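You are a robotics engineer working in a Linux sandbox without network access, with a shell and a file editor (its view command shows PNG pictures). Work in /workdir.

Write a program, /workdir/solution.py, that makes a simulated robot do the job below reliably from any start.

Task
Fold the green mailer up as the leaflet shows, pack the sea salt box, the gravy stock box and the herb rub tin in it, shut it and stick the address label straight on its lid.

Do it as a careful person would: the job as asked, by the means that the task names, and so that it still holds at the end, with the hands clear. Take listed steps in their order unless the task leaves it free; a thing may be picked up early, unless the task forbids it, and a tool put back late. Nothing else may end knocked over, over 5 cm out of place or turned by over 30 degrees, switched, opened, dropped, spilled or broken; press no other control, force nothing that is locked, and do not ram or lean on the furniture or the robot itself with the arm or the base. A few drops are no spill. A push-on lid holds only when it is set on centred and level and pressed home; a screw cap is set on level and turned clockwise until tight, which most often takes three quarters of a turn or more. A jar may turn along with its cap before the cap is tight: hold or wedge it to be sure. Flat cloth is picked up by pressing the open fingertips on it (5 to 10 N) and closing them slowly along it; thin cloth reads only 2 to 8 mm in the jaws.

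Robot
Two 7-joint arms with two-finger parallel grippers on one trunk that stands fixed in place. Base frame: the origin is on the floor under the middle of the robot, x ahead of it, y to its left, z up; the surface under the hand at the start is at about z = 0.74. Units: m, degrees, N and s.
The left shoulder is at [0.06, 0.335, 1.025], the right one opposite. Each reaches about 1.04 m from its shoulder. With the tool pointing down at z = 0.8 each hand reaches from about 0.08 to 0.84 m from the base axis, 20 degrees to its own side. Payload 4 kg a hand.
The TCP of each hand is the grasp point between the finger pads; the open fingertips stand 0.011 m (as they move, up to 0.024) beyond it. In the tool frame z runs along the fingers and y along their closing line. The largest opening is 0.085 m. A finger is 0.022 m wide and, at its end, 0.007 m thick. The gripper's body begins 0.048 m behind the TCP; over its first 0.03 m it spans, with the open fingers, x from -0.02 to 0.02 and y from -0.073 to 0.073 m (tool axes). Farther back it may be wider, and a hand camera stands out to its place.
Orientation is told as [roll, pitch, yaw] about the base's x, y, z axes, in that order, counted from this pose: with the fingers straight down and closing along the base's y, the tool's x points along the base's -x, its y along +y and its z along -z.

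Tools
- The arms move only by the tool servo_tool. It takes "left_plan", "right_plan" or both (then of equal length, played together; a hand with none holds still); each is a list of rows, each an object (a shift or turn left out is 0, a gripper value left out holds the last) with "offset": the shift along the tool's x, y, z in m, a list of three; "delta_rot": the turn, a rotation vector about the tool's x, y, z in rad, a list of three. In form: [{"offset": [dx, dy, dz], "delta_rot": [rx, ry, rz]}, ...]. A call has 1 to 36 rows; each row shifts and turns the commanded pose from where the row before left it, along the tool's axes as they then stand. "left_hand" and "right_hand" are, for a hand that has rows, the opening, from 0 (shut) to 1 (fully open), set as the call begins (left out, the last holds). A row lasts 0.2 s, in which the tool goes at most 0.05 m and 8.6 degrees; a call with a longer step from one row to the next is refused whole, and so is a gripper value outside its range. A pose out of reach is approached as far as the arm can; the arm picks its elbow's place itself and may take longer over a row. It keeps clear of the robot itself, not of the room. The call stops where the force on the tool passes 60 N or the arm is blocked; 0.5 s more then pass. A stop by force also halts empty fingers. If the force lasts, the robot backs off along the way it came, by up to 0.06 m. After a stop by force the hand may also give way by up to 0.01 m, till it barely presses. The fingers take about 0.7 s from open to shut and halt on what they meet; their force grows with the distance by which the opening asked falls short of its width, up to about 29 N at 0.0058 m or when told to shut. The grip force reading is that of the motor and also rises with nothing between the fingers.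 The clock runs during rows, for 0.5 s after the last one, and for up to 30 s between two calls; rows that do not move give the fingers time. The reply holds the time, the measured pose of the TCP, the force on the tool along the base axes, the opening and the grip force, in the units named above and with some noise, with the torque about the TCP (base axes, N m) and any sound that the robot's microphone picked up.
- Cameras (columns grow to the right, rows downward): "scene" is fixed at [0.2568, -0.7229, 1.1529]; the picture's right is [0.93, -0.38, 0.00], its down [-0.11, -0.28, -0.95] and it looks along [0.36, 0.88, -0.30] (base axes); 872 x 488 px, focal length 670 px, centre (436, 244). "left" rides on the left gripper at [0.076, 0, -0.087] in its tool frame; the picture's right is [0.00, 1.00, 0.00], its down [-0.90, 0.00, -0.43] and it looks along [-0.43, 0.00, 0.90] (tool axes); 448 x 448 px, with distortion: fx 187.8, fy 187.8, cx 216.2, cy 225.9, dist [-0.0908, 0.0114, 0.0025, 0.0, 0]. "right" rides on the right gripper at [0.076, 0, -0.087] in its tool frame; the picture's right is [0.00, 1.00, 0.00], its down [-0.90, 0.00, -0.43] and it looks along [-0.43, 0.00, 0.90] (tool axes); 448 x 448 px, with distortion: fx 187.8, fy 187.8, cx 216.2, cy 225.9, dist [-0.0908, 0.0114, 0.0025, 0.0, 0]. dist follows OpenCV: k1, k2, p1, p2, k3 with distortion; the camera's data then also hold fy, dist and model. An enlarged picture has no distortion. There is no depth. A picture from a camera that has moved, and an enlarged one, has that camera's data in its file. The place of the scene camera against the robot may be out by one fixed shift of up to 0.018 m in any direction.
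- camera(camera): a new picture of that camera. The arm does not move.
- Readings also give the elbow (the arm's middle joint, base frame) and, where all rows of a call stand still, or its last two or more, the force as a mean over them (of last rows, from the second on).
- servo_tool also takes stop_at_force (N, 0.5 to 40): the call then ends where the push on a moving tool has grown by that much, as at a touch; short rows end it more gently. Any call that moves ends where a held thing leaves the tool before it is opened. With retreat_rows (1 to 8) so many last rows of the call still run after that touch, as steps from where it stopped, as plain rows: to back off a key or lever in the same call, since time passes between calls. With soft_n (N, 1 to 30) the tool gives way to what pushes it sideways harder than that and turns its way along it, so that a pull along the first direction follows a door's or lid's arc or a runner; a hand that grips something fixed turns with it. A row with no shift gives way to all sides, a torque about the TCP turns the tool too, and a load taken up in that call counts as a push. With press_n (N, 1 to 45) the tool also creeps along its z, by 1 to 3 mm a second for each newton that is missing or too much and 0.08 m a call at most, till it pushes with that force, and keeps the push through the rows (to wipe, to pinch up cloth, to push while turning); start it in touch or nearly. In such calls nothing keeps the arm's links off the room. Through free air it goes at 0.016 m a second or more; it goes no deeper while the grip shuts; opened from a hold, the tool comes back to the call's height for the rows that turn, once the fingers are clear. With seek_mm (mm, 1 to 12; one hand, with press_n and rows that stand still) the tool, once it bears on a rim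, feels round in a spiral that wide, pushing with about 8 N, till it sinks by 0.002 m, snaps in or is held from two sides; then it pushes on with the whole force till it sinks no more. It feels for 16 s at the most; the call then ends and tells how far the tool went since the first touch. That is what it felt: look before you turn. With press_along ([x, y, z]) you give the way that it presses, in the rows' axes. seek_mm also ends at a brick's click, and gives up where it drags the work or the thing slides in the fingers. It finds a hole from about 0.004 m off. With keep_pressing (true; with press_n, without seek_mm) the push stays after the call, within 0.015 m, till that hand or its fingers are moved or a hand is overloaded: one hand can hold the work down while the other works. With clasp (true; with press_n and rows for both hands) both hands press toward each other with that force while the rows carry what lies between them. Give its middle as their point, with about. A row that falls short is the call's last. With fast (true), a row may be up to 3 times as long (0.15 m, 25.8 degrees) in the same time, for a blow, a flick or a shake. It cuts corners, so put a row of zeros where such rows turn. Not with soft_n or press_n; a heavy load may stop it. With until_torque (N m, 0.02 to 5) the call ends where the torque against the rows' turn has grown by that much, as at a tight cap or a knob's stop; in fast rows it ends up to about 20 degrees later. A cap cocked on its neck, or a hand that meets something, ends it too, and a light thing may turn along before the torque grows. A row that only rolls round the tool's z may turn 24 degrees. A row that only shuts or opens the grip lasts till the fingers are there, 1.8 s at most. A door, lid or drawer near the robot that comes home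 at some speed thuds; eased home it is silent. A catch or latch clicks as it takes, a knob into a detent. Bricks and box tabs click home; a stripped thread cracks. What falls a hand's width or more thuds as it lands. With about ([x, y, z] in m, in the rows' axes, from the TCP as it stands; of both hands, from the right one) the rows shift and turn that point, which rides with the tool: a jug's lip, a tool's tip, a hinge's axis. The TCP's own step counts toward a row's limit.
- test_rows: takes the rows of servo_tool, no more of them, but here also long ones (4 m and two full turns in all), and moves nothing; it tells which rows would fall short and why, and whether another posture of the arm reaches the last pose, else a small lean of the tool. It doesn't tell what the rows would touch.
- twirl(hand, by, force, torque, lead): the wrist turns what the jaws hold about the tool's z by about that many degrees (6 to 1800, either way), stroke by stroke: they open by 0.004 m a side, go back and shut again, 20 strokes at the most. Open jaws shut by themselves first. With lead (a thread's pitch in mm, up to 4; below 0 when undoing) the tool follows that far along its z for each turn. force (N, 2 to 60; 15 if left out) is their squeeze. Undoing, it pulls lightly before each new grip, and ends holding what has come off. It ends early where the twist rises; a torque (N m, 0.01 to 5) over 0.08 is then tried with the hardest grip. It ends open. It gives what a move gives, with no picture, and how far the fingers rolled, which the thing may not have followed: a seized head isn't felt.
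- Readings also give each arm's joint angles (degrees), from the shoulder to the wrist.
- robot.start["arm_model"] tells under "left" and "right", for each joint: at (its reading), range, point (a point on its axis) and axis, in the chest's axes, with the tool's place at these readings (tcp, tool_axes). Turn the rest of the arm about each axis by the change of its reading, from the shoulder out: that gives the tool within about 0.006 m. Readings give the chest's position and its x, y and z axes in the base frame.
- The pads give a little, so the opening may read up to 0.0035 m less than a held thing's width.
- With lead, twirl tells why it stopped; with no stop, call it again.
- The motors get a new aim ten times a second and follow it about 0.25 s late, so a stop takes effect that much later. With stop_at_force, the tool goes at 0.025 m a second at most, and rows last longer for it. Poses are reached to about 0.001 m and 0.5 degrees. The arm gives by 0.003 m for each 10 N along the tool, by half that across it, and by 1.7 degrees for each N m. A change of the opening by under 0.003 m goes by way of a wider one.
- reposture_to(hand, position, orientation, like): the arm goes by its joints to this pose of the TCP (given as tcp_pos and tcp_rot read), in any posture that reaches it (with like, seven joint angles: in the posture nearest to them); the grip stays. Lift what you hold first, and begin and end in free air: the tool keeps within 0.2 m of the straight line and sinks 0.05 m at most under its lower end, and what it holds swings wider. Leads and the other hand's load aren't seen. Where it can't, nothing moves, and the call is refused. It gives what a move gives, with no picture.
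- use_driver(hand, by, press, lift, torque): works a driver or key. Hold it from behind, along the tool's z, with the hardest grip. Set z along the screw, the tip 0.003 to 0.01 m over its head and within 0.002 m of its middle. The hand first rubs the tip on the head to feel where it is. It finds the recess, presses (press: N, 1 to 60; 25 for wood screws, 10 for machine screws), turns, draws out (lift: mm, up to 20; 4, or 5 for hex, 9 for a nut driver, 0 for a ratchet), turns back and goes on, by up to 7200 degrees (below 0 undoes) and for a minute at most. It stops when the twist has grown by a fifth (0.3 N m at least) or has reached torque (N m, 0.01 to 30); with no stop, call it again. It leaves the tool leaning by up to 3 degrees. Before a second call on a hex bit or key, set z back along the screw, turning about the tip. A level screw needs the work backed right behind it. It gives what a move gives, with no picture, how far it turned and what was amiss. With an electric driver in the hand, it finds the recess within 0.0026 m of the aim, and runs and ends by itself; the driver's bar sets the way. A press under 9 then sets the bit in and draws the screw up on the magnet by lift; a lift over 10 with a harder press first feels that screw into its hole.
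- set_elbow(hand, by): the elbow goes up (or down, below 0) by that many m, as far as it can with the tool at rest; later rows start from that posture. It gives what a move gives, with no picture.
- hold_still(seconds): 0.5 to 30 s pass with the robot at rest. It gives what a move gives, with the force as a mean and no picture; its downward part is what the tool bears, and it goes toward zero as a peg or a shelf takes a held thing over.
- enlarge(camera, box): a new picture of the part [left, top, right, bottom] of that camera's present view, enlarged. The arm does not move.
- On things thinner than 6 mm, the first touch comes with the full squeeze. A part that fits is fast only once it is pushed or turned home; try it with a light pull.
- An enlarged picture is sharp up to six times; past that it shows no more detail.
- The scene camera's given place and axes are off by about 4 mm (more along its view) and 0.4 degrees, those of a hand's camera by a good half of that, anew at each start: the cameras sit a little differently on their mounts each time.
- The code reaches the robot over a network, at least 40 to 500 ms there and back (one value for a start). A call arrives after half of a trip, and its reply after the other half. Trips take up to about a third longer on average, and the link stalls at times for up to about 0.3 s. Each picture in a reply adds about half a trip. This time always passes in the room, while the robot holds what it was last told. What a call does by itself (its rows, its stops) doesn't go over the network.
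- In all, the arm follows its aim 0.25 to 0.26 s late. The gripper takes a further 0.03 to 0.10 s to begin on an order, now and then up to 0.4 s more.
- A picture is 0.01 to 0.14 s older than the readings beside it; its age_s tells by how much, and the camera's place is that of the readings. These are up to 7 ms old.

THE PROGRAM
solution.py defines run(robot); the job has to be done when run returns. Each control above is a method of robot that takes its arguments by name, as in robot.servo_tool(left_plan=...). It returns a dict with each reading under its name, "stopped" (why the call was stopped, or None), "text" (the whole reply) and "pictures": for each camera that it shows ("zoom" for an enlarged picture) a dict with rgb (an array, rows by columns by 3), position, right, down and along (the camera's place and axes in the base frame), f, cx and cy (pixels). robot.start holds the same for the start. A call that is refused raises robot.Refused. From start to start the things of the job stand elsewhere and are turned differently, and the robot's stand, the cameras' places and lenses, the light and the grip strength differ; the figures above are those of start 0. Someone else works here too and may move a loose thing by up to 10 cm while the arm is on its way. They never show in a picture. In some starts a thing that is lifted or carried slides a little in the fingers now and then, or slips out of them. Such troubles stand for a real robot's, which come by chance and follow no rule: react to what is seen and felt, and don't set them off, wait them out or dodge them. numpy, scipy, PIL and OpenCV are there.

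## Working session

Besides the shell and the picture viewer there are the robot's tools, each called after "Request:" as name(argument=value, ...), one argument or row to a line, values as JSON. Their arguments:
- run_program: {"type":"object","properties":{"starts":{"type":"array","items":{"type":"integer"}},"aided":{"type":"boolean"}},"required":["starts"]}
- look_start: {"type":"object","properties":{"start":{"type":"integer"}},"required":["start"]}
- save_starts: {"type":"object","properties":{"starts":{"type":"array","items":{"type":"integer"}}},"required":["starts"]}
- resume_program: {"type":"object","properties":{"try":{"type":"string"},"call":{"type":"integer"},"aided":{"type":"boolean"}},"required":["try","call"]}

Start 0 reads:
clock: 0.0
left_tcp_pos: [0.4573, 0.4934, 1.0545]
left_tcp_rot: [0.0, 0.0, 0.0]
left_wrist_force: [-0.2, 0.0, 0.0]
left_ft_torque: [0.0, 0.05, 0.0]
left_opening: 0.0851
left_finger_force: 0.0
left_joint angles: [-0.9, 17.7, 30.0, 85.7, -8.9, 79.0, -148.5]
left_elbow: [0.192, 0.3391, 1.4223]
right_tcp_pos: [0.3761, -0.0052, 1.0784]
right_tcp_rot: [0.0, 0.0, 0.0]
right_wrist_force: [0.1, -0.1, 0.0]
right_ft_torque: [0.02, -0.02, 0.01]
right_opening: 0.0854
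right_finger_force: 0.0
right_joint angles: [46.1, 19.5, 0.7, 76.6, -0.2, 83.9, 134.6]
right_elbow: [0.1613, -0.2333, 1.4221]
chest position: [-0.0001, 0.0002, 1.0248]
chest axes: [[1.0, -0.0002, 0.0], [0.0002, 1.0, 0.0], [0.0, 0.0, 1.0]]
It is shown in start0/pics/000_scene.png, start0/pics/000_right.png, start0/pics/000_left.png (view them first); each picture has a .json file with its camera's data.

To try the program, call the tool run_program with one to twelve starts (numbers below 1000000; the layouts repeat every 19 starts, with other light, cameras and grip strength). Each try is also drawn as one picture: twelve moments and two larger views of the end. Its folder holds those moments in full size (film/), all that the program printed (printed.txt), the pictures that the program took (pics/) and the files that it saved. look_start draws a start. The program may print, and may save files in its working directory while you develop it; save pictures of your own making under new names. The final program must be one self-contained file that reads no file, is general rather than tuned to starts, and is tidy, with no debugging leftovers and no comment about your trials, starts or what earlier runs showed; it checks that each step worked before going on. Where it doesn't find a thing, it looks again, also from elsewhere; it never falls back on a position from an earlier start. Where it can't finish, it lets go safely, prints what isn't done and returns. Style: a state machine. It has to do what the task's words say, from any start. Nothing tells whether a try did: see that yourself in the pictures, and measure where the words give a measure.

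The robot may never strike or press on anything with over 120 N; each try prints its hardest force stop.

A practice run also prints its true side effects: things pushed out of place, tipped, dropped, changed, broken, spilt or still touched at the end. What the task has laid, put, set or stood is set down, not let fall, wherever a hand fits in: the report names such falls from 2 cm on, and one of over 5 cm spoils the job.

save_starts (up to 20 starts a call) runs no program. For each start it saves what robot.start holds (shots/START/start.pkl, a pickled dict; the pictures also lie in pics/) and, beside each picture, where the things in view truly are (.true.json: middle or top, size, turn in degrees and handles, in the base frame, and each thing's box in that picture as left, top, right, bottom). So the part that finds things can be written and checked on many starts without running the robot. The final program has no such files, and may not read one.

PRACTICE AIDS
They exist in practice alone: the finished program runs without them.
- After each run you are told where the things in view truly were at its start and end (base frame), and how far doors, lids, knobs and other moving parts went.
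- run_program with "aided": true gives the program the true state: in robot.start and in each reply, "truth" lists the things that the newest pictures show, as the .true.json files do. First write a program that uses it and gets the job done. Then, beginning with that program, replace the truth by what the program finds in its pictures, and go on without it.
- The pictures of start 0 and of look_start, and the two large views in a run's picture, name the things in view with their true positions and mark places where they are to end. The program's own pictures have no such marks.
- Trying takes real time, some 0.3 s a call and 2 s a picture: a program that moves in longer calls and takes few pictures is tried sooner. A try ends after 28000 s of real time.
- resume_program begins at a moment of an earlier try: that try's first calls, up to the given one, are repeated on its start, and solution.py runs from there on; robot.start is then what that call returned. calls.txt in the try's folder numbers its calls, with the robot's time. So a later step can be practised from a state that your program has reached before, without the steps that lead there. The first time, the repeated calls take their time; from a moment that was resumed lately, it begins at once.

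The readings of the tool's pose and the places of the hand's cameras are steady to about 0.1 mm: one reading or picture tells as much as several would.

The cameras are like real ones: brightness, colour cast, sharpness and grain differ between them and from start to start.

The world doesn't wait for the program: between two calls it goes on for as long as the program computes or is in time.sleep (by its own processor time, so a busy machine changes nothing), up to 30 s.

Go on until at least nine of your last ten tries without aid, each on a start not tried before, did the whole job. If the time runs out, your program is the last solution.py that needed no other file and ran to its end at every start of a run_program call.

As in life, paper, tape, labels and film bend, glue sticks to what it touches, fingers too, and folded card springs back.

```bash
cd /workdir; ls -laR . | head -50; nproc; free -g; python3 -V; pip list 2>/dev/null | head -50
```

```text
.:
total 16
drwxr-xr-x  4 agent agent 4096 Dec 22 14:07 .
drwxr-xr-x 22 root  root  4096 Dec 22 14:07 ..
drwxr-xr-x  2 agent agent 4096 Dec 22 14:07 pics
drwxr-xr-x  3 agent agent 4096 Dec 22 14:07 start0

./pics:
total 8
drwxr-xr-x 2 agent agent 4096 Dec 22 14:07 .
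drwxr-xr-x 4 agent agent 4096 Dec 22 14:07 ..

./start0:
total 12
drwxr-xr-x 3 agent agent 4096 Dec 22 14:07 .
drwxr-xr-x 4 agent agent 4096 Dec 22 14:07 ..
drwxr-xr-x 2 agent agent 4096 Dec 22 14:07 pics

./start0/pics:
total 1076
drwxr-xr-x 2 agent agent   4096 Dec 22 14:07 .
drwxr-xr-x 3 agent agent   4096 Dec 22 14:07 ..
-rw-r--r-- 1 agent agent    272 Jan  1  1970 000_left.json
-rw-r--r-- 1 agent agent 262689 Jan  1  1970 000_left.png
-rw-r--r-- 1 agent agent    270 Jan  1  1970 000_right.json
-rw-r--r-- 1 agent agent 251359 Jan  1  1970 000_right.png
-rw-r--r-- 1 agent agent    199 Jan  1  1970 000_scene.json
-rw-r--r-- 1 agent agent 559985 Jan  1  1970 000_scene.png
2
               total        used        free      shared  buff/cache   available
Mem:               3           0           3           0           0           3
Swap:              0           0           0
Python 3.13.15
```

View /workdir/start0/pics/000_scene.png

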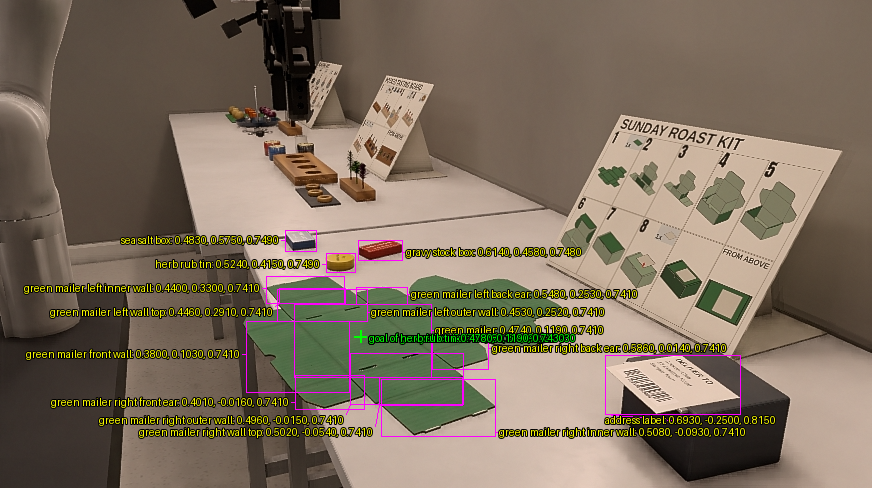

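View /workdir/start0/pics/000_right.png

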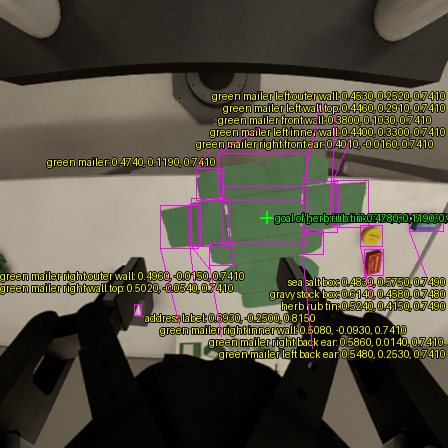

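View /workdir/start0/pics/000_left.png

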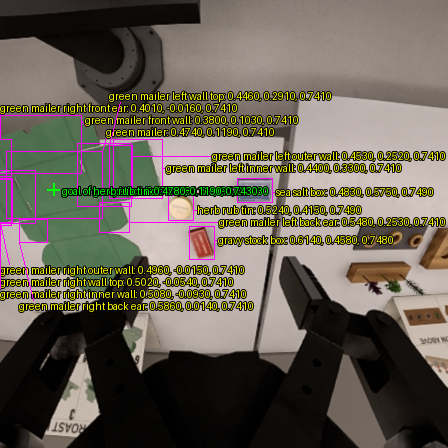

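Request:
save_starts(
  starts=[0,1,2,3,4,5,6,7,8,9,10,11,12,13,14,15,16,17,18],
)

```text
shots/0: start.pkl, pics/000_scene.true.json, pics/000_right.true.json, pics/000_left.true.json
shots/1: start.pkl, pics/000_scene.true.json, pics/000_right.true.json, pics/000_left.true.json
shots/2: start.pkl, pics/000_scene.true.json, pics/000_right.true.json, pics/000_left.true.json
shots/3: start.pkl, pics/000_scene.true.json, pics/000_right.true.json, pics/000_left.true.json
shots/4: start.pkl, pics/000_scene.true.json, pics/000_right.true.json, pics/000_left.true.json
shots/5: start.pkl, pics/000_scene.true.json, pics/000_right.true.json, pics/000_left.true.json
shots/6: start.pkl, pics/000_scene.true.json, pics/000_right.true.json, pics/000_left.true.json
shots/7: start.pkl, pics/000_scene.true.json, pics/000_right.true.json, pics/000_left.true.json
shots/8: start.pkl, pics/000_scene.true.json, pics/000_right.true.json, pics/000_left.true.json
shots/9: start.pkl, pics/000_scene.true.json, pics/000_right.true.json, pics/000_left.true.json
shots/10: start.pkl, pics/000_scene.true.json, pics/000_right.true.json, pics/000_left.true.json
shots/11: start.pkl, pics/000_scene.true.json, pics/000_right.true.json, pics/000_left.true.json
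shots/12: start.pkl, pics/000_scene.true.json, pics/000_right.true.json, pics/000_left.true.json
shots/13: start.pkl, pics/000_scene.true.json, pics/000_right.true.json, pics/000_left.true.json
shots/14: start.pkl, pics/000_scene.true.json, pics/000_right.true.json, pics/000_left.true.json
shots/15: start.pkl, pics/000_scene.true.json, pics/000_right.true.json, pics/000_left.true.json
shots/16: start.pkl, pics/000_scene.true.json, pics/000_right.true.json, pics/000_left.true.json
shots/17: start.pkl, pics/000_scene.true.json, pics/000_right.true.json, pics/000_left.true.json
shots/18: start.pkl, pics/000_scene.true.json, pics/000_right.true.json, pics/000_left.true.json
```

```bash
cd /workdir; cat start0/pics/*.json; python3 -c "
import numpy, scipy, cv2, PIL; print(numpy.__version__, scipy.__version__, cv2.__version__, PIL.__version__)"; python3 -c "import matplotlib" ; python3 -c "import mujoco"
```

```text
{"position": [0.3812, 0.4942, 1.1419], "right": [0.0025, 1.0, -0.0007], "down": [0.9024, -0.0019, 0.4309], "along": [0.4309, -0.0016, -0.9024], "f": 187.8, "cx": 216.2, "cy": 225.9, "fy": 187.8, "dist": [-0.0908, 0.0114, 0.0025, 0.0, 0], "model": "radial", "age_s": 0.024}{"position": [0.3008, -0.005, 1.1658], "right": [0.0026, 1.0, -0.001], "down": [0.9025, -0.0019, 0.4307], "along": [0.4307, -0.002, -0.9025], "f": 187.8, "cx": 216.2, "cy": 225.9, "fy": 187.8, "dist": [-0.0908, 0.0114, 0.0025, 0.0, 0], "model": "radial", "age_s": 0.045}{"position": [0.2568, -0.7229, 1.1529], "right": [0.9256, -0.3784, 0.0], "down": [-0.1144, -0.2797, -0.9532], "along": [0.3607, 0.8823, -0.3022], "f": 670.4, "cx": 436.0, "cy": 244.0, "age_s": 0.041}2.3.5 1.16.1 4.12.0 12.3.0Traceback (most recent call last):
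  File "<string>", line 1, in <module>
    import matplotlib
ModuleNotFoundError: No module named 'matplotlib'
```

```bash
cd /workdir; ls shots/0 shots/0/pics; cat shots/0/pics/000_scene.true.json; echo; python3 -c "
import pickle
s=pickle.load(open('shots/0/start.pkl','rb'))
for k,v in s.items():
    if k=='pictures':
        for c,p in v.items(): print(c,{kk:(vv if kk!='rgb' else vv.shape) for kk,vv in p.items()})
    else: print(k,v)
"
```

```text
shots/0:
pics
start.pkl

shots/0/pics:
000_left.json
000_left.png
000_left.true.json
000_right.json
000_right.png
000_right.true.json
000_scene.json
000_scene.png
000_scene.true.json
{"time_s": 0.0, "things": [{"name": "green mailer", "centre": [0.474, 0.119, 0.741], "size": [0.196, 0.118, 0.003], "yaw": -81.0, "tilt": 0, "foot_top_z": [0.74, 0.743], "box": [294, 304, 431, 377]}, {"name": "sea salt box", "centre": [0.483, 0.575, 0.749], "size": [0.07, 0.046, 0.018], "yaw": -89.0, "tilt": 0, "foot_top_z": [0.74, 0.758], "box": [285, 230, 316, 251]}, {"name": "green mailer inside", "top": [0.478, 0.119, 0.743], "size": [0.152, 0.091], "yaw": -81.0}, {"name": "gravy stock box", "centre": [0.614, 0.458, 0.748], "size": [0.075, 0.04, 0.017], "yaw": 16.0, "tilt": 0, "foot_top_z": [0.74, 0.757], "box": [358, 240, 402, 260]}, {"name": "herb rub tin", "centre": [0.524, 0.415, 0.749], "size": [0.052, 0.052, 0.018], "yaw": 77.0, "tilt": 0, "foot_top_z": [0.74, 0.758], "box": [326, 253, 355, 272]}, {"name": "address label", "centre": [0.693, -0.25, 0.815], "size": [0.092, 0.092, 0.0], "yaw": -96.0, "tilt": 0, "foot_top_z": [0.814, 0.816], "box": [605, 355, 740, 414]}, {"name": "green mailer right front ear", "centre": [0.401, -0.016, 0.741], "handles": [[0.408, -0.036, 0.741]], "moves": "turns", "axis": [-0.99, -0.16, 0.0], "pivot":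 [0.394, 0.01, 0.741], "now": -0.0, "shut_open": [90.0, 0.0], "box": [295, 375, 364, 409]}, {"name": "green mailer left inner wall", "centre": [0.44, 0.33, 0.741], "handles": [[0.436, 0.358, 0.741]], "moves": "turns", "axis": [0.99, 0.16, 0.0], "pivot": [0.446, 0.294, 0.741], "now": 0.0, "shut_open": [90.0, 0.0], "box": [266, 276, 344, 303]}, {"name": "green mailer front wall", "centre": [0.38, 0.103, 0.741], "moves": "turns", "axis": [-0.16, 0.99, 0.0], "pivot": [0.416, 0.109, 0.741], "now": -0.0, "shut_open": [90.0, 0.0], "box": [246, 321, 349, 392]}, {"name": "green mailer right outer wall", "centre": [0.496, -0.015, 0.741], "moves": "turns", "axis": [-0.99, -0.16, 0.0], "pivot": [0.49, 0.022, 0.741], "now": -0.0, "shut_open": [90.0, 0.0], "box": [350, 353, 463, 404]}, {"name": "green mailer right wall top", "centre": [0.502, -0.054, 0.741], "moves": "turns", "axis": [-0.99, -0.16, 0.0], "pivot": [0.501, -0.051, 0.741], "now": 0.0, "shut_open": [90.0, 0.0], "box": [379, 377, 462, 405]}, {"name": "green mailer right inner wall", "centre": [0.508, -0.093, 0.741], "handles": [[0.513, -0.121, 0.741]], "moves": "turns", "axis": [-0.99, -0.16, 0.0], "pivot": [0.502, -0.057, 0.741], "now": 0.0, "shut_open": [90.0, 0.0], "box": [381, 379, 495, 436]}, {"name": "green mailer left wall top", "centre": [0.446, 0.291, 0.741], "moves": "turns", "axis": [0.99, 0.16, 0.0], "pivot": [0.447, 0.288, 0.741], "now": 0.0, "shut_open": [90.0, 0.0], "box": [279, 288, 345, 303]}, {"name": "green mailer left outer wall", "centre": [0.453, 0.252, 0.741], "moves": "turns", "axis": [0.99, 0.16, 0.0], "pivot": [0.459, 0.216, 0.741], "now": -0.0, "shut_open": [90.0, 0.0], "box": [277, 289, 367, 321]}, {"name": "green mailer right back ear", "centre": [0.586, 0.014, 0.741], "handles": [[0.586, -0.007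, 0.741]], "moves": "turns", "axis": [-0.99, -0.16, 0.0], "pivot": [0.584, 0.04, 0.741], "now": 0.0, "shut_open": [90.0, 0.0], "box": [432, 340, 488, 369]}, {"name": "green mailer left back ear", "centre": [0.548, 0.253, 0.741], "handles": [[0.541, 0.273, 0.741]], "moves": "turns", "axis": [0.99, 0.16, 0.0], "pivot": [0.554, 0.228, 0.741], "now": 0.0, "shut_open": [90.0, 0.0], "box": [356, 287, 407, 304]}]}
stopped None
text clock: 0.0
left_tcp_pos: [0.4573, 0.4934, 1.0545]
left_tcp_rot: [0.0, 0.0, 0.0]
left_wrist_force: [-0.2, 0.0, 0.0]
left_ft_torque: [0.0, 0.05, 0.0]
left_opening: 0.0851
left_finger_force: 0.0
left_joint angles: [-0.9, 17.7, 30.0, 85.7, -8.9, 79.0, -148.5]
left_elbow: [0.192, 0.3391, 1.4223]
right_tcp_pos: [0.3761, -0.0052, 1.0784]
right_tcp_rot: [0.0, 0.0, 0.0]
right_wrist_force: [0.1, -0.1, 0.0]
right_ft_torque: [0.02, -0.02, 0.01]
right_opening: 0.0854
right_finger_force: 0.0
right_joint angles: [46.1, 19.5, 0.7, 76.6, -0.2, 83.9, 134.6]
right_elbow: [0.1613, -0.2333, 1.4221]
chest position: [-0.0001, 0.0002, 1.0248]
chest axes: [[1.0, -0.0002, 0.0], [0.0002, 1.0, 0.0], [0.0, 0.0, 1.0]]
clock 0.0
left_tcp_pos [0.4573, 0.4934, 1.0545]
left_tcp_rot [0.0, 0.0, 0.0]
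left_wrist_force [-0.2, 0.0, 0.0]
left_ft_torque [0.0, 0.05, 0.0]
left_opening 0.0851
left_finger_force 0.0
left_joint angles [-0.9, 17.7, 30.0, 85.7, -8.9, 79.0, -148.5]
left_elbow [0.192, 0.3391, 1.4223]
right_tcp_pos [0.3761, -0.0052, 1.0784]
right_tcp_rot [0.0, 0.0, 0.0]
right_wrist_force [0.1, -0.1, 0.0]
right_ft_torque [0.02, -0.02, 0.01]
right_opening 0.0854
right_finger_force 0.0
right_joint angles [46.1, 19.5, 0.7, 76.6, -0.2, 83.9, 134.6]
right_elbow [0.1613, -0.2333, 1.4221]
chest position [-0.0001, 0.0002, 1.0248]
chest axes [[1.0, -0.0002, 0.0], [0.0002, 1.0, 0.0], [0.0, 0.0, 1.0]]
scene {'position': array([ 0.2568, -0.7229,  1.1529]), 'right': array([ 0.9256, -0.3784,  0.    ]), 'down': array([-0.1144, -0.2797, -0.9532]), 'along': array([ 0.3607,  0.8823, -0.3022]), 'f': 670.4, 'cx': 436.0, 'cy': 244.0, 'age_s': 0.041, 'rgb': (488, 872, 3)}
right {'position': array([ 0.3008, -0.005 ,  1.1658]), 'right': array([ 0.0026,  1.    , -0.001 ]), 'down': array([ 0.9025, -0.0019,  0.4307]), 'along': array([ 0.4307, -0.002 , -0.9025]), 'f': 187.8, 'cx': 216.2, 'cy': 225.9, 'fy': 187.8, 'dist': array([-0.0908,  0.0114,  0.0025,  0.    ,  0.    ]), 'model': 'radial', 'age_s': 0.045, 'rgb': (448, 448, 3)}
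left {'position': array([0.3812, 0.4942, 1.1419]), 'right': array([ 2.5e-03,  1.0e+00, -7.0e-04]), 'down': array([ 0.9024, -0.0019,  0.4309]), 'along': array([ 0.4309, -0.0016, -0.9024]), 'f': 187.8, 'cx': 216.2, 'cy': 225.9, 'fy': 187.8, 'dist': array([-0.0908,  0.0114,  0.0025,  0.    ,  0.    ]), 'model': 'radial', 'age_s': 0.024, 'rgb': (448, 448, 3)}
arm_model {'left': {'at': [-0.9, 17.66, 30.05, 85.68, -8.91, 79.03, -148.52], 'range': [[-175.0, 175.0], [-126.0, 126.0], [-175.0, 175.0], [2.0, 145.0], [-175.0, 175.0], [-117.0, 117.0], [-175.0, 175.0]], 'point': [[0.06, 0.33, -0.1284], [0.0599, 0.3354, 0.0], [0.1236, 0.3428, 0.2005], [0.1906, 0.3383, 0.4], [0.3682, 0.4396, 0.3594], [0.457, 0.4938, 0.3392], [0.4571, 0.4936, 0.1718]], 'axis': [[0.0, 0.0, -1.0], [-0.0157, 0.9999, 0.0], [0.3033, 0.0048, 0.9529], [-0.4907, 0.858, 0.1519], [0.8374, 0.5125, -0.1901], [-0.5221, 0.8529, -0.0001], [0.0002, 0.0, -1.0]], 'slides': [False, False, False, False, False, False, False], 'tcp': [0.4572, 0.4936, 0.0297], 'tool_axes': [[-1.0, 0.0002, -0.0002], [0.0002, 1.0, 0.0], [0.0002, 0.0, -1.0]]}, 'right': {'at': [46.09, 19.52, 0.72, 76.56, -0.25, 83.92, 134.59], 'range': [[-175.0, 175.0], [-126.0, 126.0], [-175.0, 175.0], [2.0, 145.0], [-175.0, 175.0], [-117.0, 117.0], [-175.0, 175.0]], 'point': [[0.06, -0.33, -0.1284], [0.0639, -0.3337, 0.0], [0.1172, -0.2875, 0.1983], [0.1614, -0.2324, 0.3965], [0.3025, -0.0803, 0.3744], [0.3763, -0.0052, 0.3632], [0.3762, -0.0051, 0.1957]], 'axis': [[0.0, 0.0, 1.0], [-0.7205, 0.6935, 0.0], [-0.2318, -0.2408, -0.9425], [-0.7122, 0.702, -0.0042], [-0.6983, -0.7079, 0.106], [-0.7119, 0.7023, 0.0001], [0.0001, 0.0, 1.0]], 'slides': [False, False, False, False, False, False, False], 'tcp': [0.3762, -0.0051, 0.0537], 'tool_axes': [[-1.0, 0.0003, 0.0001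], [0.0003, 1.0, 0.0], [-0.0001, 0.0, -1.0]]}}
```

```bash
cd /workdir; python3 -c "
import json,pickle
for i in range(19):
    T={}
    for c in ['scene','right','left']:
        for t in json.load(open(f'shots/{i}/pics/000_{c}.true.json'))['things']: T[t['name']]=t
    s=pickle.load(open(f'shots/{i}/start.pkl','rb'))
    print(i, s['left_tcp_pos'], s['right_tcp_pos'], s['chest position'], s['pictures']['scene']['position'], s['pictures']['scene']['f'])
    for n,t in T.items():
        if 'size' in t: print('    ',n,t.get('centre',t.get('top')),t['size'],t['yaw'])
    print('   ',[n for n,t in T.items() if 'size' not in t and ('lid' in n or 'flap' in n or 'back w' in n)])
"
python3 -c "
from PIL import Image
W=Image.new('RGB',(872*2,488*3))
for k,i in enumerate([0,1,2,3,4,5]):
    W.paste(Image.open(f'/workdir/shots/{i}/pics/000_scene.png'),((k%2)*872,(k//2)*488))
W.save('/workdir/m0.png')
"
```

```text
0 [0.4573, 0.4934, 1.0545] [0.3761, -0.0052, 1.0784] [-0.0001, 0.0002, 1.0248] [ 0.2568 -0.7229  1.1529] 670.4
     green mailer [0.474, 0.119, 0.741] [0.196, 0.118, 0.003] -81.0
     sea salt box [0.483, 0.575, 0.749] [0.07, 0.046, 0.018] -89.0
     green mailer inside [0.478, 0.119, 0.743] [0.152, 0.091] -81.0
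     gravy stock box [0.614, 0.458, 0.748] [0.075, 0.04, 0.017] 16.0
     herb rub tin [0.524, 0.415, 0.749] [0.052, 0.052, 0.018] 77.0
     address label [0.693, -0.25, 0.815] [0.092, 0.092, 0.0] -96.0
    []
1 [0.5051, 0.3715, 1.022] [0.5228, -0.1483, 1.0374] [-0.0002, 0.0, 1.0248] [0.2562 0.7699 1.2113] 591.5
     green mailer [0.569, 0.026, 0.741] [0.196, 0.118, 0.003] -122.0
     sea salt box [0.58, 0.273, 0.749] [0.07, 0.046, 0.018] 98.0
     green mailer inside [0.573, 0.024, 0.743] [0.152, 0.091] -122.0
     gravy stock box [0.56, 0.386, 0.748] [0.075, 0.04, 0.017] 72.0
     herb rub tin [0.879, 0.314, 0.749] [0.052, 0.052, 0.018] 19.0
     address label [0.599, -0.37, 0.815] [0.092, 0.092, 0.0] -56.0
     label feeder [0.629, -0.349, 0.777] [0.12, 0.118, 0.075] -56.0
    ['green mailer right lid wing', 'green mailer back wall', 'green mailer lid']
2 [0.53, 0.4111, 1.0358] [0.375, -0.0293, 1.0085] [0.0, 0.0002, 1.0249] [0.235  0.9036 1.2356] 562.5
     green mailer [0.391, 0.046, 0.741] [0.196, 0.118, 0.003] -69.0
     sea salt box [0.394, 0.42, 0.749] [0.07, 0.046, 0.018] 15.0
     green mailer inside [0.394, 0.047, 0.743] [0.152, 0.091] -69.0
     gravy stock box [0.493, 0.38, 0.748] [0.075, 0.04, 0.017] 147.0
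     herb rub tin [0.619, 0.333, 0.749] [0.052, 0.052, 0.018] -29.0
     address label [0.637, -0.264, 0.815] [0.092, 0.092, 0.0] -84.0
    ['green mailer back wall', 'green mailer left lid wing']
3 [0.5296, 0.4514, 0.9967] [0.3759, -0.0162, 1.0452] [0.0, -0.0001, 1.0246] [0.0721 0.9    1.121 ] 643.0
     green mailer [0.528, 0.033, 0.741] [0.196, 0.118, 0.003] -89.0
     sea salt box [0.39, 0.292, 0.749] [0.07, 0.046, 0.018] -86.0
     green mailer inside [0.532, 0.033, 0.743] [0.152, 0.091] -89.0
     gravy stock box [0.488, 0.372, 0.748] [0.075, 0.04, 0.017] 174.0
     herb rub tin [0.386, 0.44, 0.749] [0.052, 0.052, 0.018] -158.0
     address label [0.587, -0.286, 0.815] [0.092, 0.092, 0.0] -96.0
    ['green mailer back wall']
4 [0.4474, 0.3742, 1.059] [0.5194, -0.1594, 1.0274] [-0.0, 0.0001, 1.0248] [0.163  0.8047 1.1861] 612.2
     green mailer [0.52, 0.013, 0.741] [0.196, 0.118, 0.003] -88.0
     sea salt box [0.458, 0.334, 0.749] [0.07, 0.046, 0.018] -66.0
     green mailer inside [0.524, 0.013, 0.743] [0.152, 0.091] -88.0
     gravy stock box [0.584, 0.317, 0.748] [0.075, 0.04, 0.017] -162.0
     herb rub tin [0.677, 0.42, 0.749] [0.052, 0.052, 0.018] -176.0
     address label [0.627, -0.317, 0.815] [0.092, 0.092, 0.0] -104.0
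     label feeder [0.663, -0.326, 0.777] [0.12, 0.118, 0.075] -104.0
    ['green mailer back wall', 'green mailer right lid wing']
5 [0.5354, 0.5287, 1.0187] [0.376, -0.0092, 1.0307] [-0.0001, -0.0, 1.0247] [0.3793 1.0605 1.1624] 613.5
     green mailer [0.585, 0.111, 0.741] [0.196, 0.118, 0.003] 117.0
     sea salt box [0.405, 0.52, 0.749] [0.07, 0.046, 0.018] 82.0
     green mailer inside [0.581, 0.11, 0.743] [0.152, 0.091] 117.0
     gravy stock box [0.425, 0.409, 0.748] [0.075, 0.04, 0.017] 94.0
     herb rub tin [0.538, 0.444, 0.749] [0.052, 0.052, 0.018] 37.0
     address label [0.494, -0.283, 0.815] [0.092, 0.092, 0.0] -63.0
     label feeder [0.527, -0.266, 0.777] [0.12, 0.118, 0.075] -63.0
    ['green mailer tuck flap', 'green mailer lid', 'green mailer left lid wing', 'green mailer right lid wing', 'green mailer back wall']
6 [0.5382, 0.3213, 1.0009] [0.4516, -0.0866, 1.035] [-0.0001, 0.0002, 1.0248] [ 0.1937 -0.9098  1.1049] 670.4
     green mailer [0.518, 0.023, 0.741] [0.196, 0.118, 0.003] -107.0
     sea salt box [0.465, 0.297, 0.749] [0.07, 0.046, 0.018] -60.0
     green mailer inside [0.522, 0.022, 0.743] [0.152, 0.091] -107.0
     gravy stock box [0.795, 0.326, 0.748] [0.075, 0.04, 0.017] 29.0
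     herb rub tin [0.724, 0.207, 0.749] [0.052, 0.052, 0.018] -166.0
     address label [0.479, -0.437, 0.815] [0.092, 0.092, 0.0] -88.0
    []
7 [0.5218, 0.4021, 1.0017] [0.4482, -0.1028, 1.038] [0.0, -0.0001, 1.0248] [ 0.1658 -0.7455  1.2839] 670.4
     green mailer [0.537, 0.071, 0.741] [0.196, 0.118, 0.003] 154.0
     sea salt box [0.46, 0.409, 0.749] [0.07, 0.046, 0.018] 14.0
     green mailer inside [0.536, 0.067, 0.743] [0.152, 0.091] 154.0
     gravy stock box [0.752, 0.367, 0.748] [0.075, 0.04, 0.017] 18.0
     herb rub tin [0.598, 0.28, 0.749] [0.052, 0.052, 0.018] -122.0
     address label [0.526, -0.335, 0.815] [0.092, 0.092, 0.0] -71.0
     label feeder [0.561, -0.323, 0.777] [0.12, 0.118, 0.075] -71.0
    ['green mailer lid', 'green mailer tuck flap', 'green mailer back wall', 'green mailer right lid wing', 'green mailer left lid wing']
8 [0.5354, 0.5285, 0.9853] [0.4554, -0.0618, 1.0011] [0.0, -0.0001, 1.0249] [-0.0568  0.7828  1.1096] 670.4
     green mailer [0.543, 0.122, 0.741] [0.196, 0.118, 0.003] -84.0
     sea salt box [0.47, 0.452, 0.749] [0.07, 0.046, 0.018] -162.0
     green mailer inside [0.547, 0.122, 0.743] [0.152, 0.091] -84.0
     gravy stock box [0.641, 0.392, 0.748] [0.075, 0.04, 0.017] 119.0
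     herb rub tin [0.748, 0.399, 0.749] [0.052, 0.052, 0.018] 120.0
     address label [0.745, -0.177, 0.815] [0.092, 0.092, 0.0] -54.0
    ['green mailer back wall']
9 [0.4525, 0.3014, 1.0642] [0.3749, -0.0309, 1.0702] [-0.0002, -0.0001, 1.0247] [ 0.2531 -0.8486  1.2519] 670.4
     green mailer [0.529, 0.019, 0.741] [0.196, 0.118, 0.003] -128.0
     sea salt box [0.426, 0.298, 0.749] [0.07, 0.046, 0.018] 66.0
     green mailer inside [0.532, 0.016, 0.743] [0.152, 0.091] -128.0
     gravy stock box [0.422, 0.401, 0.748] [0.075, 0.04, 0.017] -75.0
     herb rub tin [0.574, 0.435, 0.749] [0.052, 0.052, 0.018] -144.0
     address label [0.471, -0.339, 0.815] [0.092, 0.092, 0.0] -102.0
    ['green mailer back wall']
10 [0.4582, 0.2928, 1.0658] [0.4508, -0.0905, 1.0335] [-0.0, 0.0001, 1.0248] [0.2509 0.874  1.1425] 659.4
     green mailer [0.435, 0.092, 0.741] [0.196, 0.118, 0.003] -123.0
     sea salt box [0.599, 0.389, 0.749] [0.07, 0.046, 0.018] 16.0
     green mailer inside [0.439, 0.09, 0.743] [0.152, 0.091] -123.0
     gravy stock box [0.679, 0.233, 0.748] [0.075, 0.04, 0.017] -37.0
     herb rub tin [0.44, 0.379, 0.749] [0.052, 0.052, 0.018] 61.0
     address label [0.499, -0.379, 0.815] [0.092, 0.092, 0.0] -67.0
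    ['green mailer right lid wing', 'green mailer back wall', 'green mailer lid']
11 [0.4866, 0.2418, 1.0022] [0.5077, -0.1943, 1.0532] [0.0001, 0.0, 1.0248] [ 0.4115 -0.8576  1.1714] 670.4
     green mailer [0.465, -0.044, 0.741] [0.196, 0.118, 0.003] -71.0
     sea salt box [0.469, 0.341, 0.749] [0.07, 0.046, 0.018] 151.0
     green mailer inside [0.469, -0.043, 0.743] [0.152, 0.091] -71.0
     gravy stock box [0.677, 0.326, 0.748] [0.075, 0.04, 0.017] 53.0
     herb rub tin [0.627, 0.22, 0.749] [0.052, 0.052, 0.018] -37.0
     address label [0.649, -0.319, 0.815] [0.092, 0.092, 0.0] -121.0
    ['green mailer left lid wing']
12 [0.5452, 0.3658, 1.0115] [0.3751, -0.0287, 1.0067] [0.0001, 0.0, 1.025] [0.1583 0.9781 1.0701] 670.4
     green mailer [0.532, 0.039, 0.741] [0.196, 0.118, 0.003] -48.0
     sea salt box [0.534, 0.357, 0.749] [0.07, 0.046, 0.018] 157.0
     green mailer inside [0.535, 0.041, 0.743] [0.152, 0.091] -48.0
     gravy stock box [0.669, 0.413, 0.748] [0.075, 0.04, 0.017] 62.0
     herb rub tin [0.407, 0.476, 0.749] [0.052, 0.052, 0.018] -27.0
     address label [0.571, -0.269, 0.815] [0.092, 0.092, 0.0] -95.0
    ['green mailer left lid wing', 'green mailer lid', 'green mailer tuck flap']
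13 [0.4918, 0.4643, 1.0366] [0.3745, -0.0352, 1.0181] [-0.0001, -0.0, 1.0248] [0.3014 0.9538 1.0749] 640.1
     green mailer [0.424, 0.156, 0.741] [0.196, 0.118, 0.003] -104.0
     sea salt box [0.6, 0.41, 0.749] [0.07, 0.046, 0.018] -17.0
     green mailer inside [0.428, 0.155, 0.743] [0.152, 0.091] -104.0
     gravy stock box [0.607, 0.312, 0.748] [0.075, 0.04, 0.017] 93.0
     herb rub tin [0.51, 0.481, 0.749] [0.052, 0.052, 0.018] -93.0
     address label [0.596, -0.207, 0.815] [0.092, 0.092, 0.0] -67.0
    ['green mailer right lid wing']
14 [0.4805, 0.4028, 1.0558] [0.4525, -0.0817, 1.071] [-0.0, -0.0, 1.0247] [ 0.2563 -0.7943  1.0584] 670.4
     green mailer [0.437, 0.085, 0.741] [0.196, 0.118, 0.003] -84.0
     sea salt box [0.411, 0.442, 0.749] [0.07, 0.046, 0.018] 136.0
     green mailer inside [0.441, 0.085, 0.743] [0.152, 0.091] -84.0
     gravy stock box [0.713, 0.315, 0.748] [0.075, 0.04, 0.017] -171.0
     herb rub tin [0.633, 0.386, 0.749] [0.052, 0.052, 0.018] 92.0
     address label [0.58, -0.266, 0.815] [0.092, 0.092, 0.0] -85.0
    []
15 [0.4839, 0.4003, 1.073] [0.5313, -0.1141, 1.0269] [0.0001, 0.0002, 1.0249] [0.3043 0.9448 1.2135] 562.9
     green mailer [0.491, 0.055, 0.741] [0.196, 0.118, 0.003] -78.0
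     sea salt box [0.466, 0.453, 0.749] [0.07, 0.046, 0.018] 35.0
     green mailer inside [0.495, 0.056, 0.743] [0.152, 0.091] -78.0
     gravy stock box [0.615, 0.319, 0.748] [0.075, 0.04, 0.017] -159.0
     herb rub tin [0.768, 0.376, 0.749] [0.052, 0.052, 0.018] -111.0
     address label [0.647, -0.315, 0.815] [0.092, 0.092, 0.0] -107.0
     label feeder [0.683, -0.326, 0.777] [0.12, 0.118, 0.075] -107.0
    ['green mailer right lid wing', 'green mailer back wall']
16 [0.5156, 0.3571, 1.0277] [0.4487, -0.0994, 1.0801] [-0.0, 0.0002, 1.0247] [0.356  0.9004 1.1383] 618.1
     green mailer [0.518, 0.01, 0.741] [0.196, 0.118, 0.003] -94.0
     sea salt box [0.378, 0.234, 0.749] [0.07, 0.046, 0.018] -21.0
     green mailer inside [0.522, 0.01, 0.743] [0.152, 0.091] -94.0
     gravy stock box [0.689, 0.361, 0.748] [0.075, 0.04, 0.017] 57.0
     herb rub tin [0.572, 0.444, 0.749] [0.052, 0.052, 0.018] 95.0
     address label [0.551, -0.327, 0.815] [0.092, 0.092, 0.0] -123.0
    []
17 [0.4765, 0.2611, 1.0264] [0.5074, -0.1946, 0.977] [-0.0, -0.0002, 1.0248] [0.108  1.092  1.2721] 670.4
     green mailer [0.431, -0.027, 0.741] [0.196, 0.118, 0.003] -106.0
     sea salt box [0.462, 0.327, 0.749] [0.07, 0.046, 0.018] 31.0
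     green mailer inside [0.435, -0.028, 0.743] [0.152, 0.091] -106.0
     gravy stock box [0.622, 0.177, 0.748] [0.075, 0.04, 0.017] 160.0
     herb rub tin [0.685, 0.289, 0.749] [0.052, 0.052, 0.018] -159.0
     address label [0.591, -0.462, 0.815] [0.092, 0.092, 0.0] -80.0
    ['green mailer right lid wing', 'green mailer back wall', 'green mailer lid', 'green mailer tuck flap']
18 [0.5345, 0.3272, 0.9894] [0.4505, -0.0917, 1.0574] [0.0, -0.0001, 1.0247] [0.0805 0.8884 1.1005] 670.4
     green mailer [0.43, 0.027, 0.741] [0.196, 0.118, 0.003] -79.0
     sea salt box [0.586, 0.306, 0.749] [0.07, 0.046, 0.018] 106.0
     green mailer inside [0.434, 0.028, 0.743] [0.152, 0.091] -79.0
     gravy stock box [0.355, 0.345, 0.748] [0.075, 0.04, 0.017] -8.0
     herb rub tin [0.443, 0.452, 0.749] [0.052, 0.052, 0.018] 105.0
     address label [0.554, -0.369, 0.815] [0.092, 0.092, 0.0] -98.0
    ['green mailer left lid wing']
```

View /workdir/m0.png

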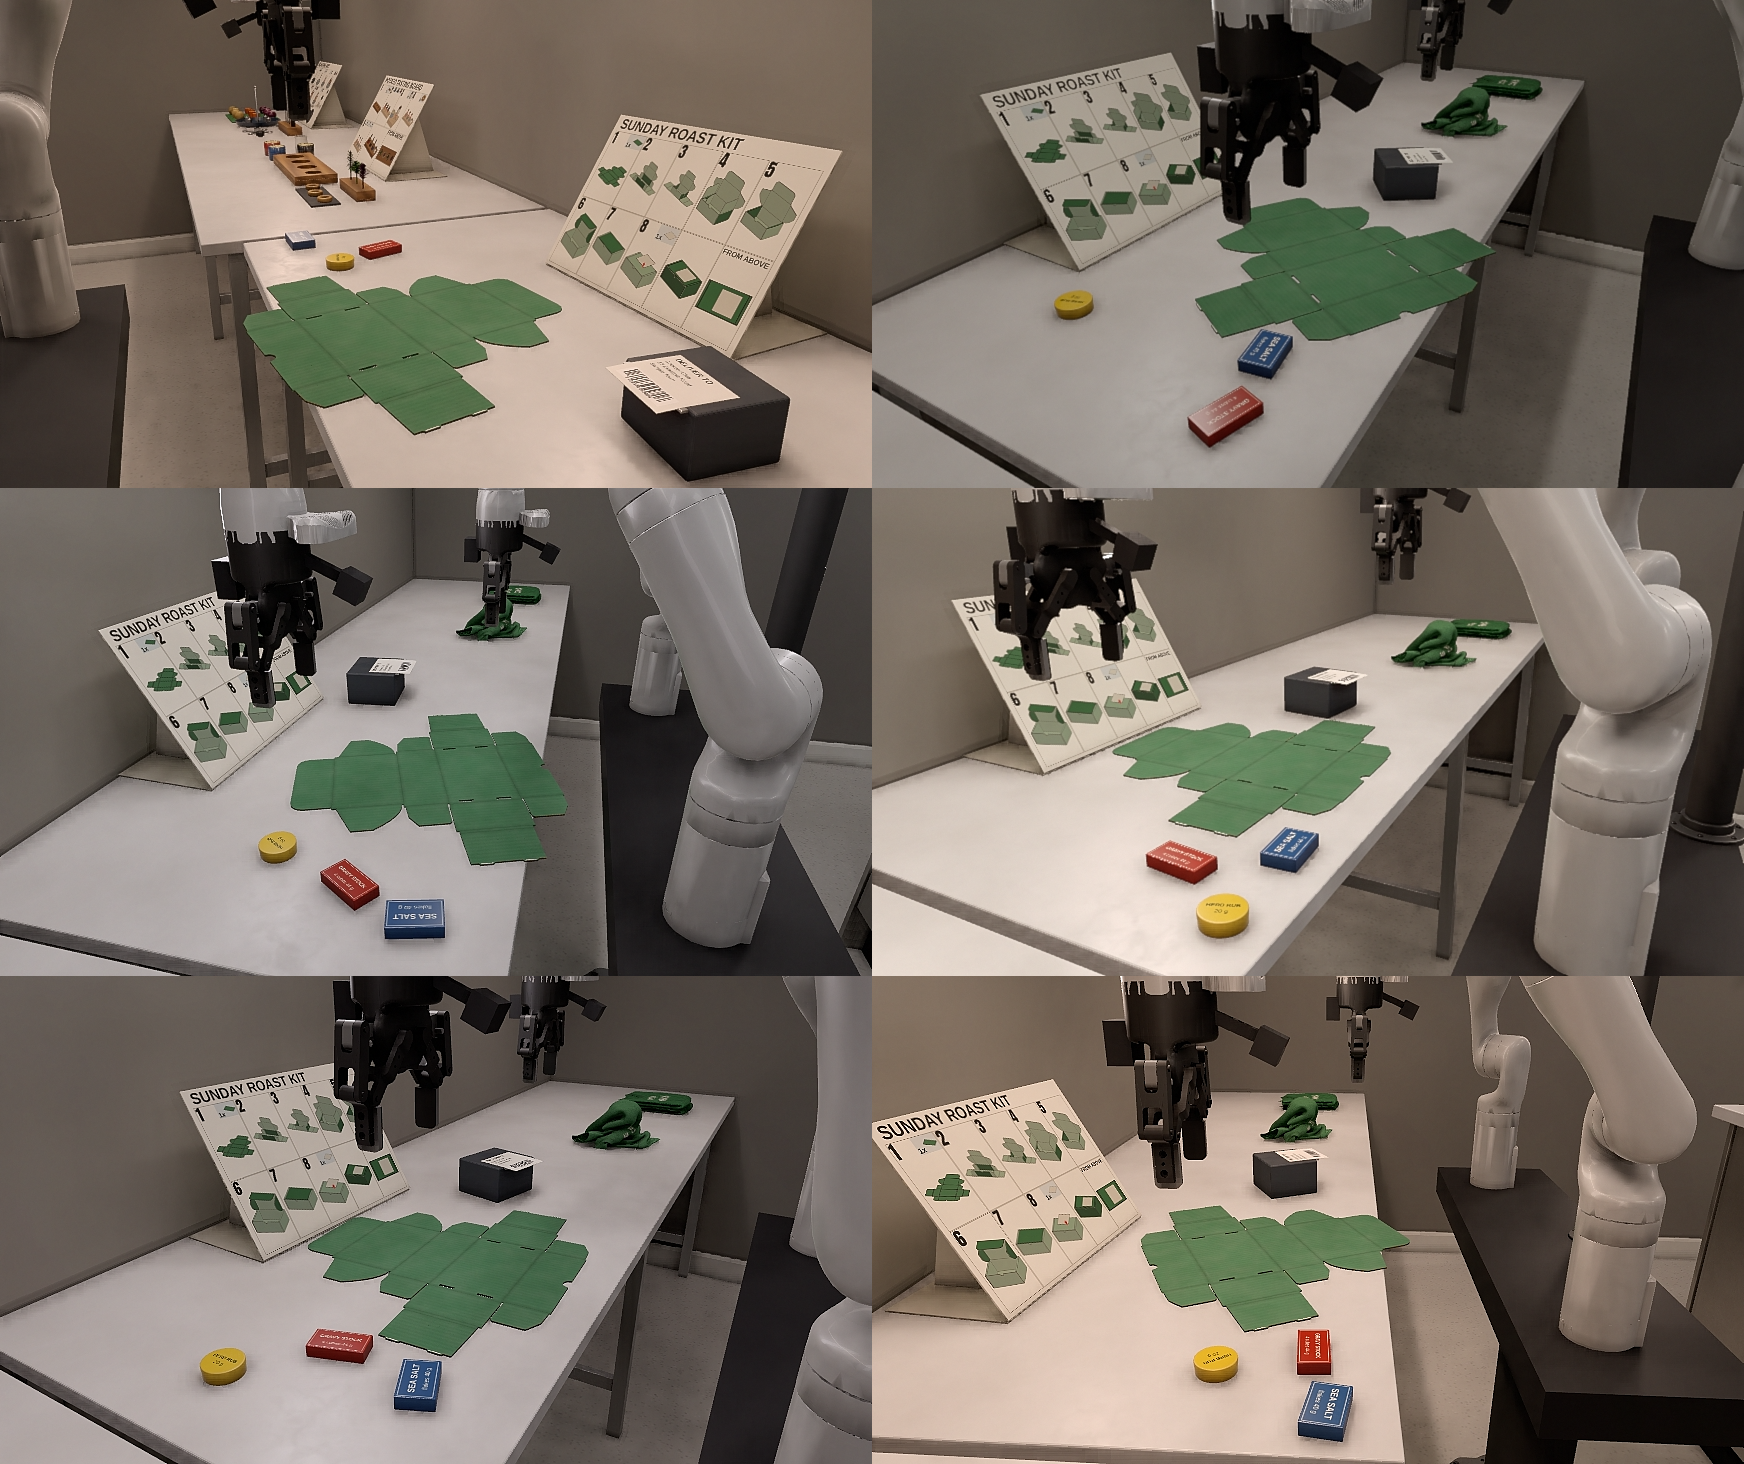

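```bash
cd /workdir; cat > solution.py <<'E'
def run(robot):
    for box in ([540,100,850,360],[590,120,720,230],[660,130,850,260],[545,190,680,300],[630,215,790,345],[590,330,810,488],[230,260,570,445],[290,330,510,445]):
        r=robot.enlarge(camera='scene',box=box)
        print(r['text'], {k:(v if k!='rgb' else v.shape) for k,v in r['pictures']['zoom'].items()})
    r=robot.enlarge(camera='right',box=[150,130,380,360])
    print(r['text'], {k:(v if k!='rgb' else v.shape) for k,v in r['pictures']['zoom'].items()})
    r=robot.servo_tool(left_plan=[{'offset':[0,0,0.01]}],left_hand=0)
    print(r['text'], r.keys(), r['pictures'].keys())
    print([m for m in dir(robot) if not m.startswith('_')])
    print(r.get('truth'))
E
```

```text
(no output)
```

Request:
run_program(
  starts=[0],
  aided=true,
)

```text
start 0: the program ran to its end; ended at 3 s after 10 calls; force stops 0; side effects: none; picture: runs/002_start0/film.png
truly, at the start (base frame, m): green mailer middle [0.474, 0.119, 0.741], turned -81.0 degrees; sea salt box middle [0.483, 0.575, 0.749], turned -89.0 degrees; green mailer inside top [0.478, 0.119, 0.743], turned -81.0 degrees; gravy stock box middle [0.614, 0.458, 0.748], turned 16.0 degrees; herb rub tin middle [0.524, 0.415, 0.749], turned 77.0 degrees; address label middle [0.693, -0.25, 0.815], turned -96.0 degrees; green mailer right front ear middle [0.401, -0.016, 0.741], turned to -0.0 degrees (shut 90.0, open 0.0); green mailer left inner wall middle [0.44, 0.33, 0.741], turned to 0.0 degrees (shut 90.0, open 0.0); green mailer front wall middle [0.38, 0.103, 0.741], turned to -0.0 degrees (shut 90.0, open 0.0); green mailer right outer wall middle [0.496, -0.015, 0.741], turned to -0.0 degrees (shut 90.0, open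 0.0); green mailer right wall top middle [0.502, -0.054, 0.741], turned to 0.0 degrees (shut 90.0, open 0.0); green mailer right inner wall middle [0.508, -0.093, 0.741], turned to 0.0 degrees (shut 90.0, open 0.0); green mailer left wall top middle [0.446, 0.291, 0.741], turned to 0.0 degrees (shut 90.0, open 0.0); green mailer left outer wall middle [0.453, 0.252, 0.741], turned to -0.0 degrees (shut 90.0, open 0.0); green mailer right back ear middle [0.586, 0.014, 0.741], turned to 0.0 degrees (shut 90.0, open 0.0); green mailer left back ear middle [0.548, 0.253, 0.741], turned to 0.0 degrees (shut 90.0, open 0.0)
truly, at the end (base frame, m): green mailer middle [0.474, 0.119, 0.741], turned -81.0 degrees; sea salt box middle [0.483, 0.575, 0.749], turned -89.0 degrees; green mailer inside top [0.478, 0.119, 0.743], turned -81.0 degrees; gravy stock box middle [0.614, 0.458, 0.748], turned 16.0 degrees; herb rub tin middle [0.524, 0.415, 0.749], turned 77.0 degrees; address label middle [0.693, -0.25, 0.815], turned -96.0 degrees; green mailer right front ear middle [0.401, -0.016, 0.741], turned to -0.0 degrees (shut 90.0, open 0.0); green mailer left inner wall middle [0.44, 0.33, 0.741], turned to 0.0 degrees (shut 90.0, open 0.0); green mailer front wall middle [0.38, 0.103, 0.741], turned to -0.0 degrees (shut 90.0, open 0.0); green mailer right outer wall middle [0.496, -0.015, 0.741], turned to -0.0 degrees (shut 90.0, open 0.0); green mailer right wall top middle [0.502, -0.054, 0.741], turned to 0.0 degrees (shut 90.0, open 0.0); green mailer left wall top middle [0.446, 0.291, 0.741], turned to 0.0 degrees (shut 90.0, open 0.0); green mailer right inner wall middle [0.508, -0.093, 0.741], turned to 0.0 degrees (shut 90.0, open 0.0); green mailer left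 outer wall middle [0.453, 0.252, 0.741], turned to -0.0 degrees (shut 90.0, open 0.0); green mailer left back ear middle [0.548, 0.253, 0.741], turned to 0.0 degrees (shut 90.0, open 0.0); green mailer right back ear middle [0.586, 0.014, 0.741], turned to 0.0 degrees (shut 90.0, open 0.0)
truly, parts that move: green mailer right front ear turns from 90 (shut) to 0 (open) degrees: -0 at the start, -0 to -0 on the way, -0 at the end; green mailer left inner wall turns from 90 (shut) to 0 (open) degrees: 0 at the start, 0 to 0 on the way, 0 at the end; green mailer front wall turns from 90 (shut) to 0 (open) degrees: -0 at the start, -0 to -0 on the way, -0 at the end; green mailer right outer wall turns from 90 (shut) to 0 (open) degrees: -0 at the start, -0 to -0 on the way, -0 at the end; green mailer right wall top turns from 90 (shut) to 0 (open) degrees: 0 at the start, 0 to 0 on the way, 0 at the end; green mailer right inner wall turns from 90 (shut) to 0 (open) degrees: 0 at the start, 0 to 0 on the way, 0 at the end; green mailer left wall top turns from 90 (shut) to 0 (open) degrees: 0 at the start, 0 to 0 on the way, 0 at the end; green mailer left outer wall turns from 90 (shut) to 0 (open) degrees: -0 at the start, -0 to -0 on the way, -0 at the end
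 box', 'centre': [0.614, 0.458, 0.748], 'size': [0.075, 0.04, 0.017], 'yaw': 16.0, 'tilt': 0, 'foot_top_z': [0.74, 0.757]}, {'name': 'herb rub tin', 'centre': [0.524, 0.415, 0.749], 'size': [0.052, 0.052, 0.018], 'yaw': 77.0, 'tilt': 0, 'foot_top_z': [0.74, 0.758]}, {'name': 'address label', 'centre': [0.693, -0.25, 0.815], 'size': [0.092, 0.092, 0.0], 'yaw': -96.0, 'tilt': 0, 'foot_top_z': [0.814, 0.816]}, {'name': 'green mailer right front ear', 'centre': [0.401, -0.016, 0.741], 'handles': [[0.408, -0.036, 0.741]], 'moves': 'turns', 'axis': [-0.99, -0.16, 0.0], 'pivot': [0.394, 0.01, 0.741], 'now': -0.0, 'shut_open': [90.0, 0.0]}, {'name': 'green mailer left inner wall', 'centre': [0.44, 0.33, 0.741], 'handles': [[0.436, 0.358, 0.741]], 'moves': 'turns', 'axis': [0.99, 0.16, 0.0], 'pivot': [0.446, 0.294, 0.741], 'now': 0.0, 'shut_open': [90.0, 0.0]}, {'name': 'green mailer front wall', 'centre': [0.38, 0.103, 0.741], 'moves': 'turns', 'axis': [-0.16, 0.99, 0.0], 'pivot': [0.416, 0.109, 0.741], 'now': -0.0, 'shut_open': [90.0, 0.0]}, {'name': 'green mailer right outer wall', 'centre': [0.496, -0.015, 0.741], 'moves': 'turns', 'axis': [-0.99, -0.16, 0.0], 'pivot': [0.49, 0.022, 0.741], 'now': -0.0, 'shut_open': [90.0, 0.0]}, {'name': 'green mailer right wall top', 'centre': [0.502, -0.054, 0.741], 'moves': 'turns', 'axis': [-0.99, -0.16, 0.0], 'pivot': [0.501, -0.051, 0.741], 'now': 0.0, 'shut_open': [90.0, 0.0]}, {'name': 'green mailer left wall top', 'centre': [0.446, 0.291, 0.741], 'moves': 'turns', 'axis': [0.99, 0.16, 0.0], 'pivot': [0.447, 0.288, 0.741], 'now': 0.0, 'shut_open': [90.0, 0.0]}, {'name': 'green mailer right inner wall', 'centre': [0.508, -0.093, 0.741], 'handles': [[0.513, -0.121, 0.741]], 'moves': 'turns', 'axis': [-0.99, -0.16, 0.0], 'pivot': [0.502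, -0.057, 0.741], 'now': 0.0, 'shut_open': [90.0, 0.0]}, {'name': 'green mailer left outer wall', 'centre': [0.453, 0.252, 0.741], 'moves': 'turns', 'axis': [0.99, 0.16, 0.0], 'pivot': [0.459, 0.216, 0.741], 'now': -0.0, 'shut_open': [90.0, 0.0]}, {'name': 'green mailer left back ear', 'centre': [0.548, 0.253, 0.741], 'handles': [[0.541, 0.273, 0.741]], 'moves': 'turns', 'axis': [0.99, 0.16, 0.0], 'pivot': [0.554, 0.228, 0.741], 'now': 0.0, 'shut_open': [90.0, 0.0]}, {'name': 'green mailer right back ear', 'centre': [0.586, 0.014, 0.741], 'handles': [[0.586, -0.007, 0.741]], 'moves': 'turns', 'axis': [-0.99, -0.16, 0.0], 'pivot': [0.584, 0.04, 0.741], 'now': 0.0, 'shut_open': [90.0, 0.0]}]
```

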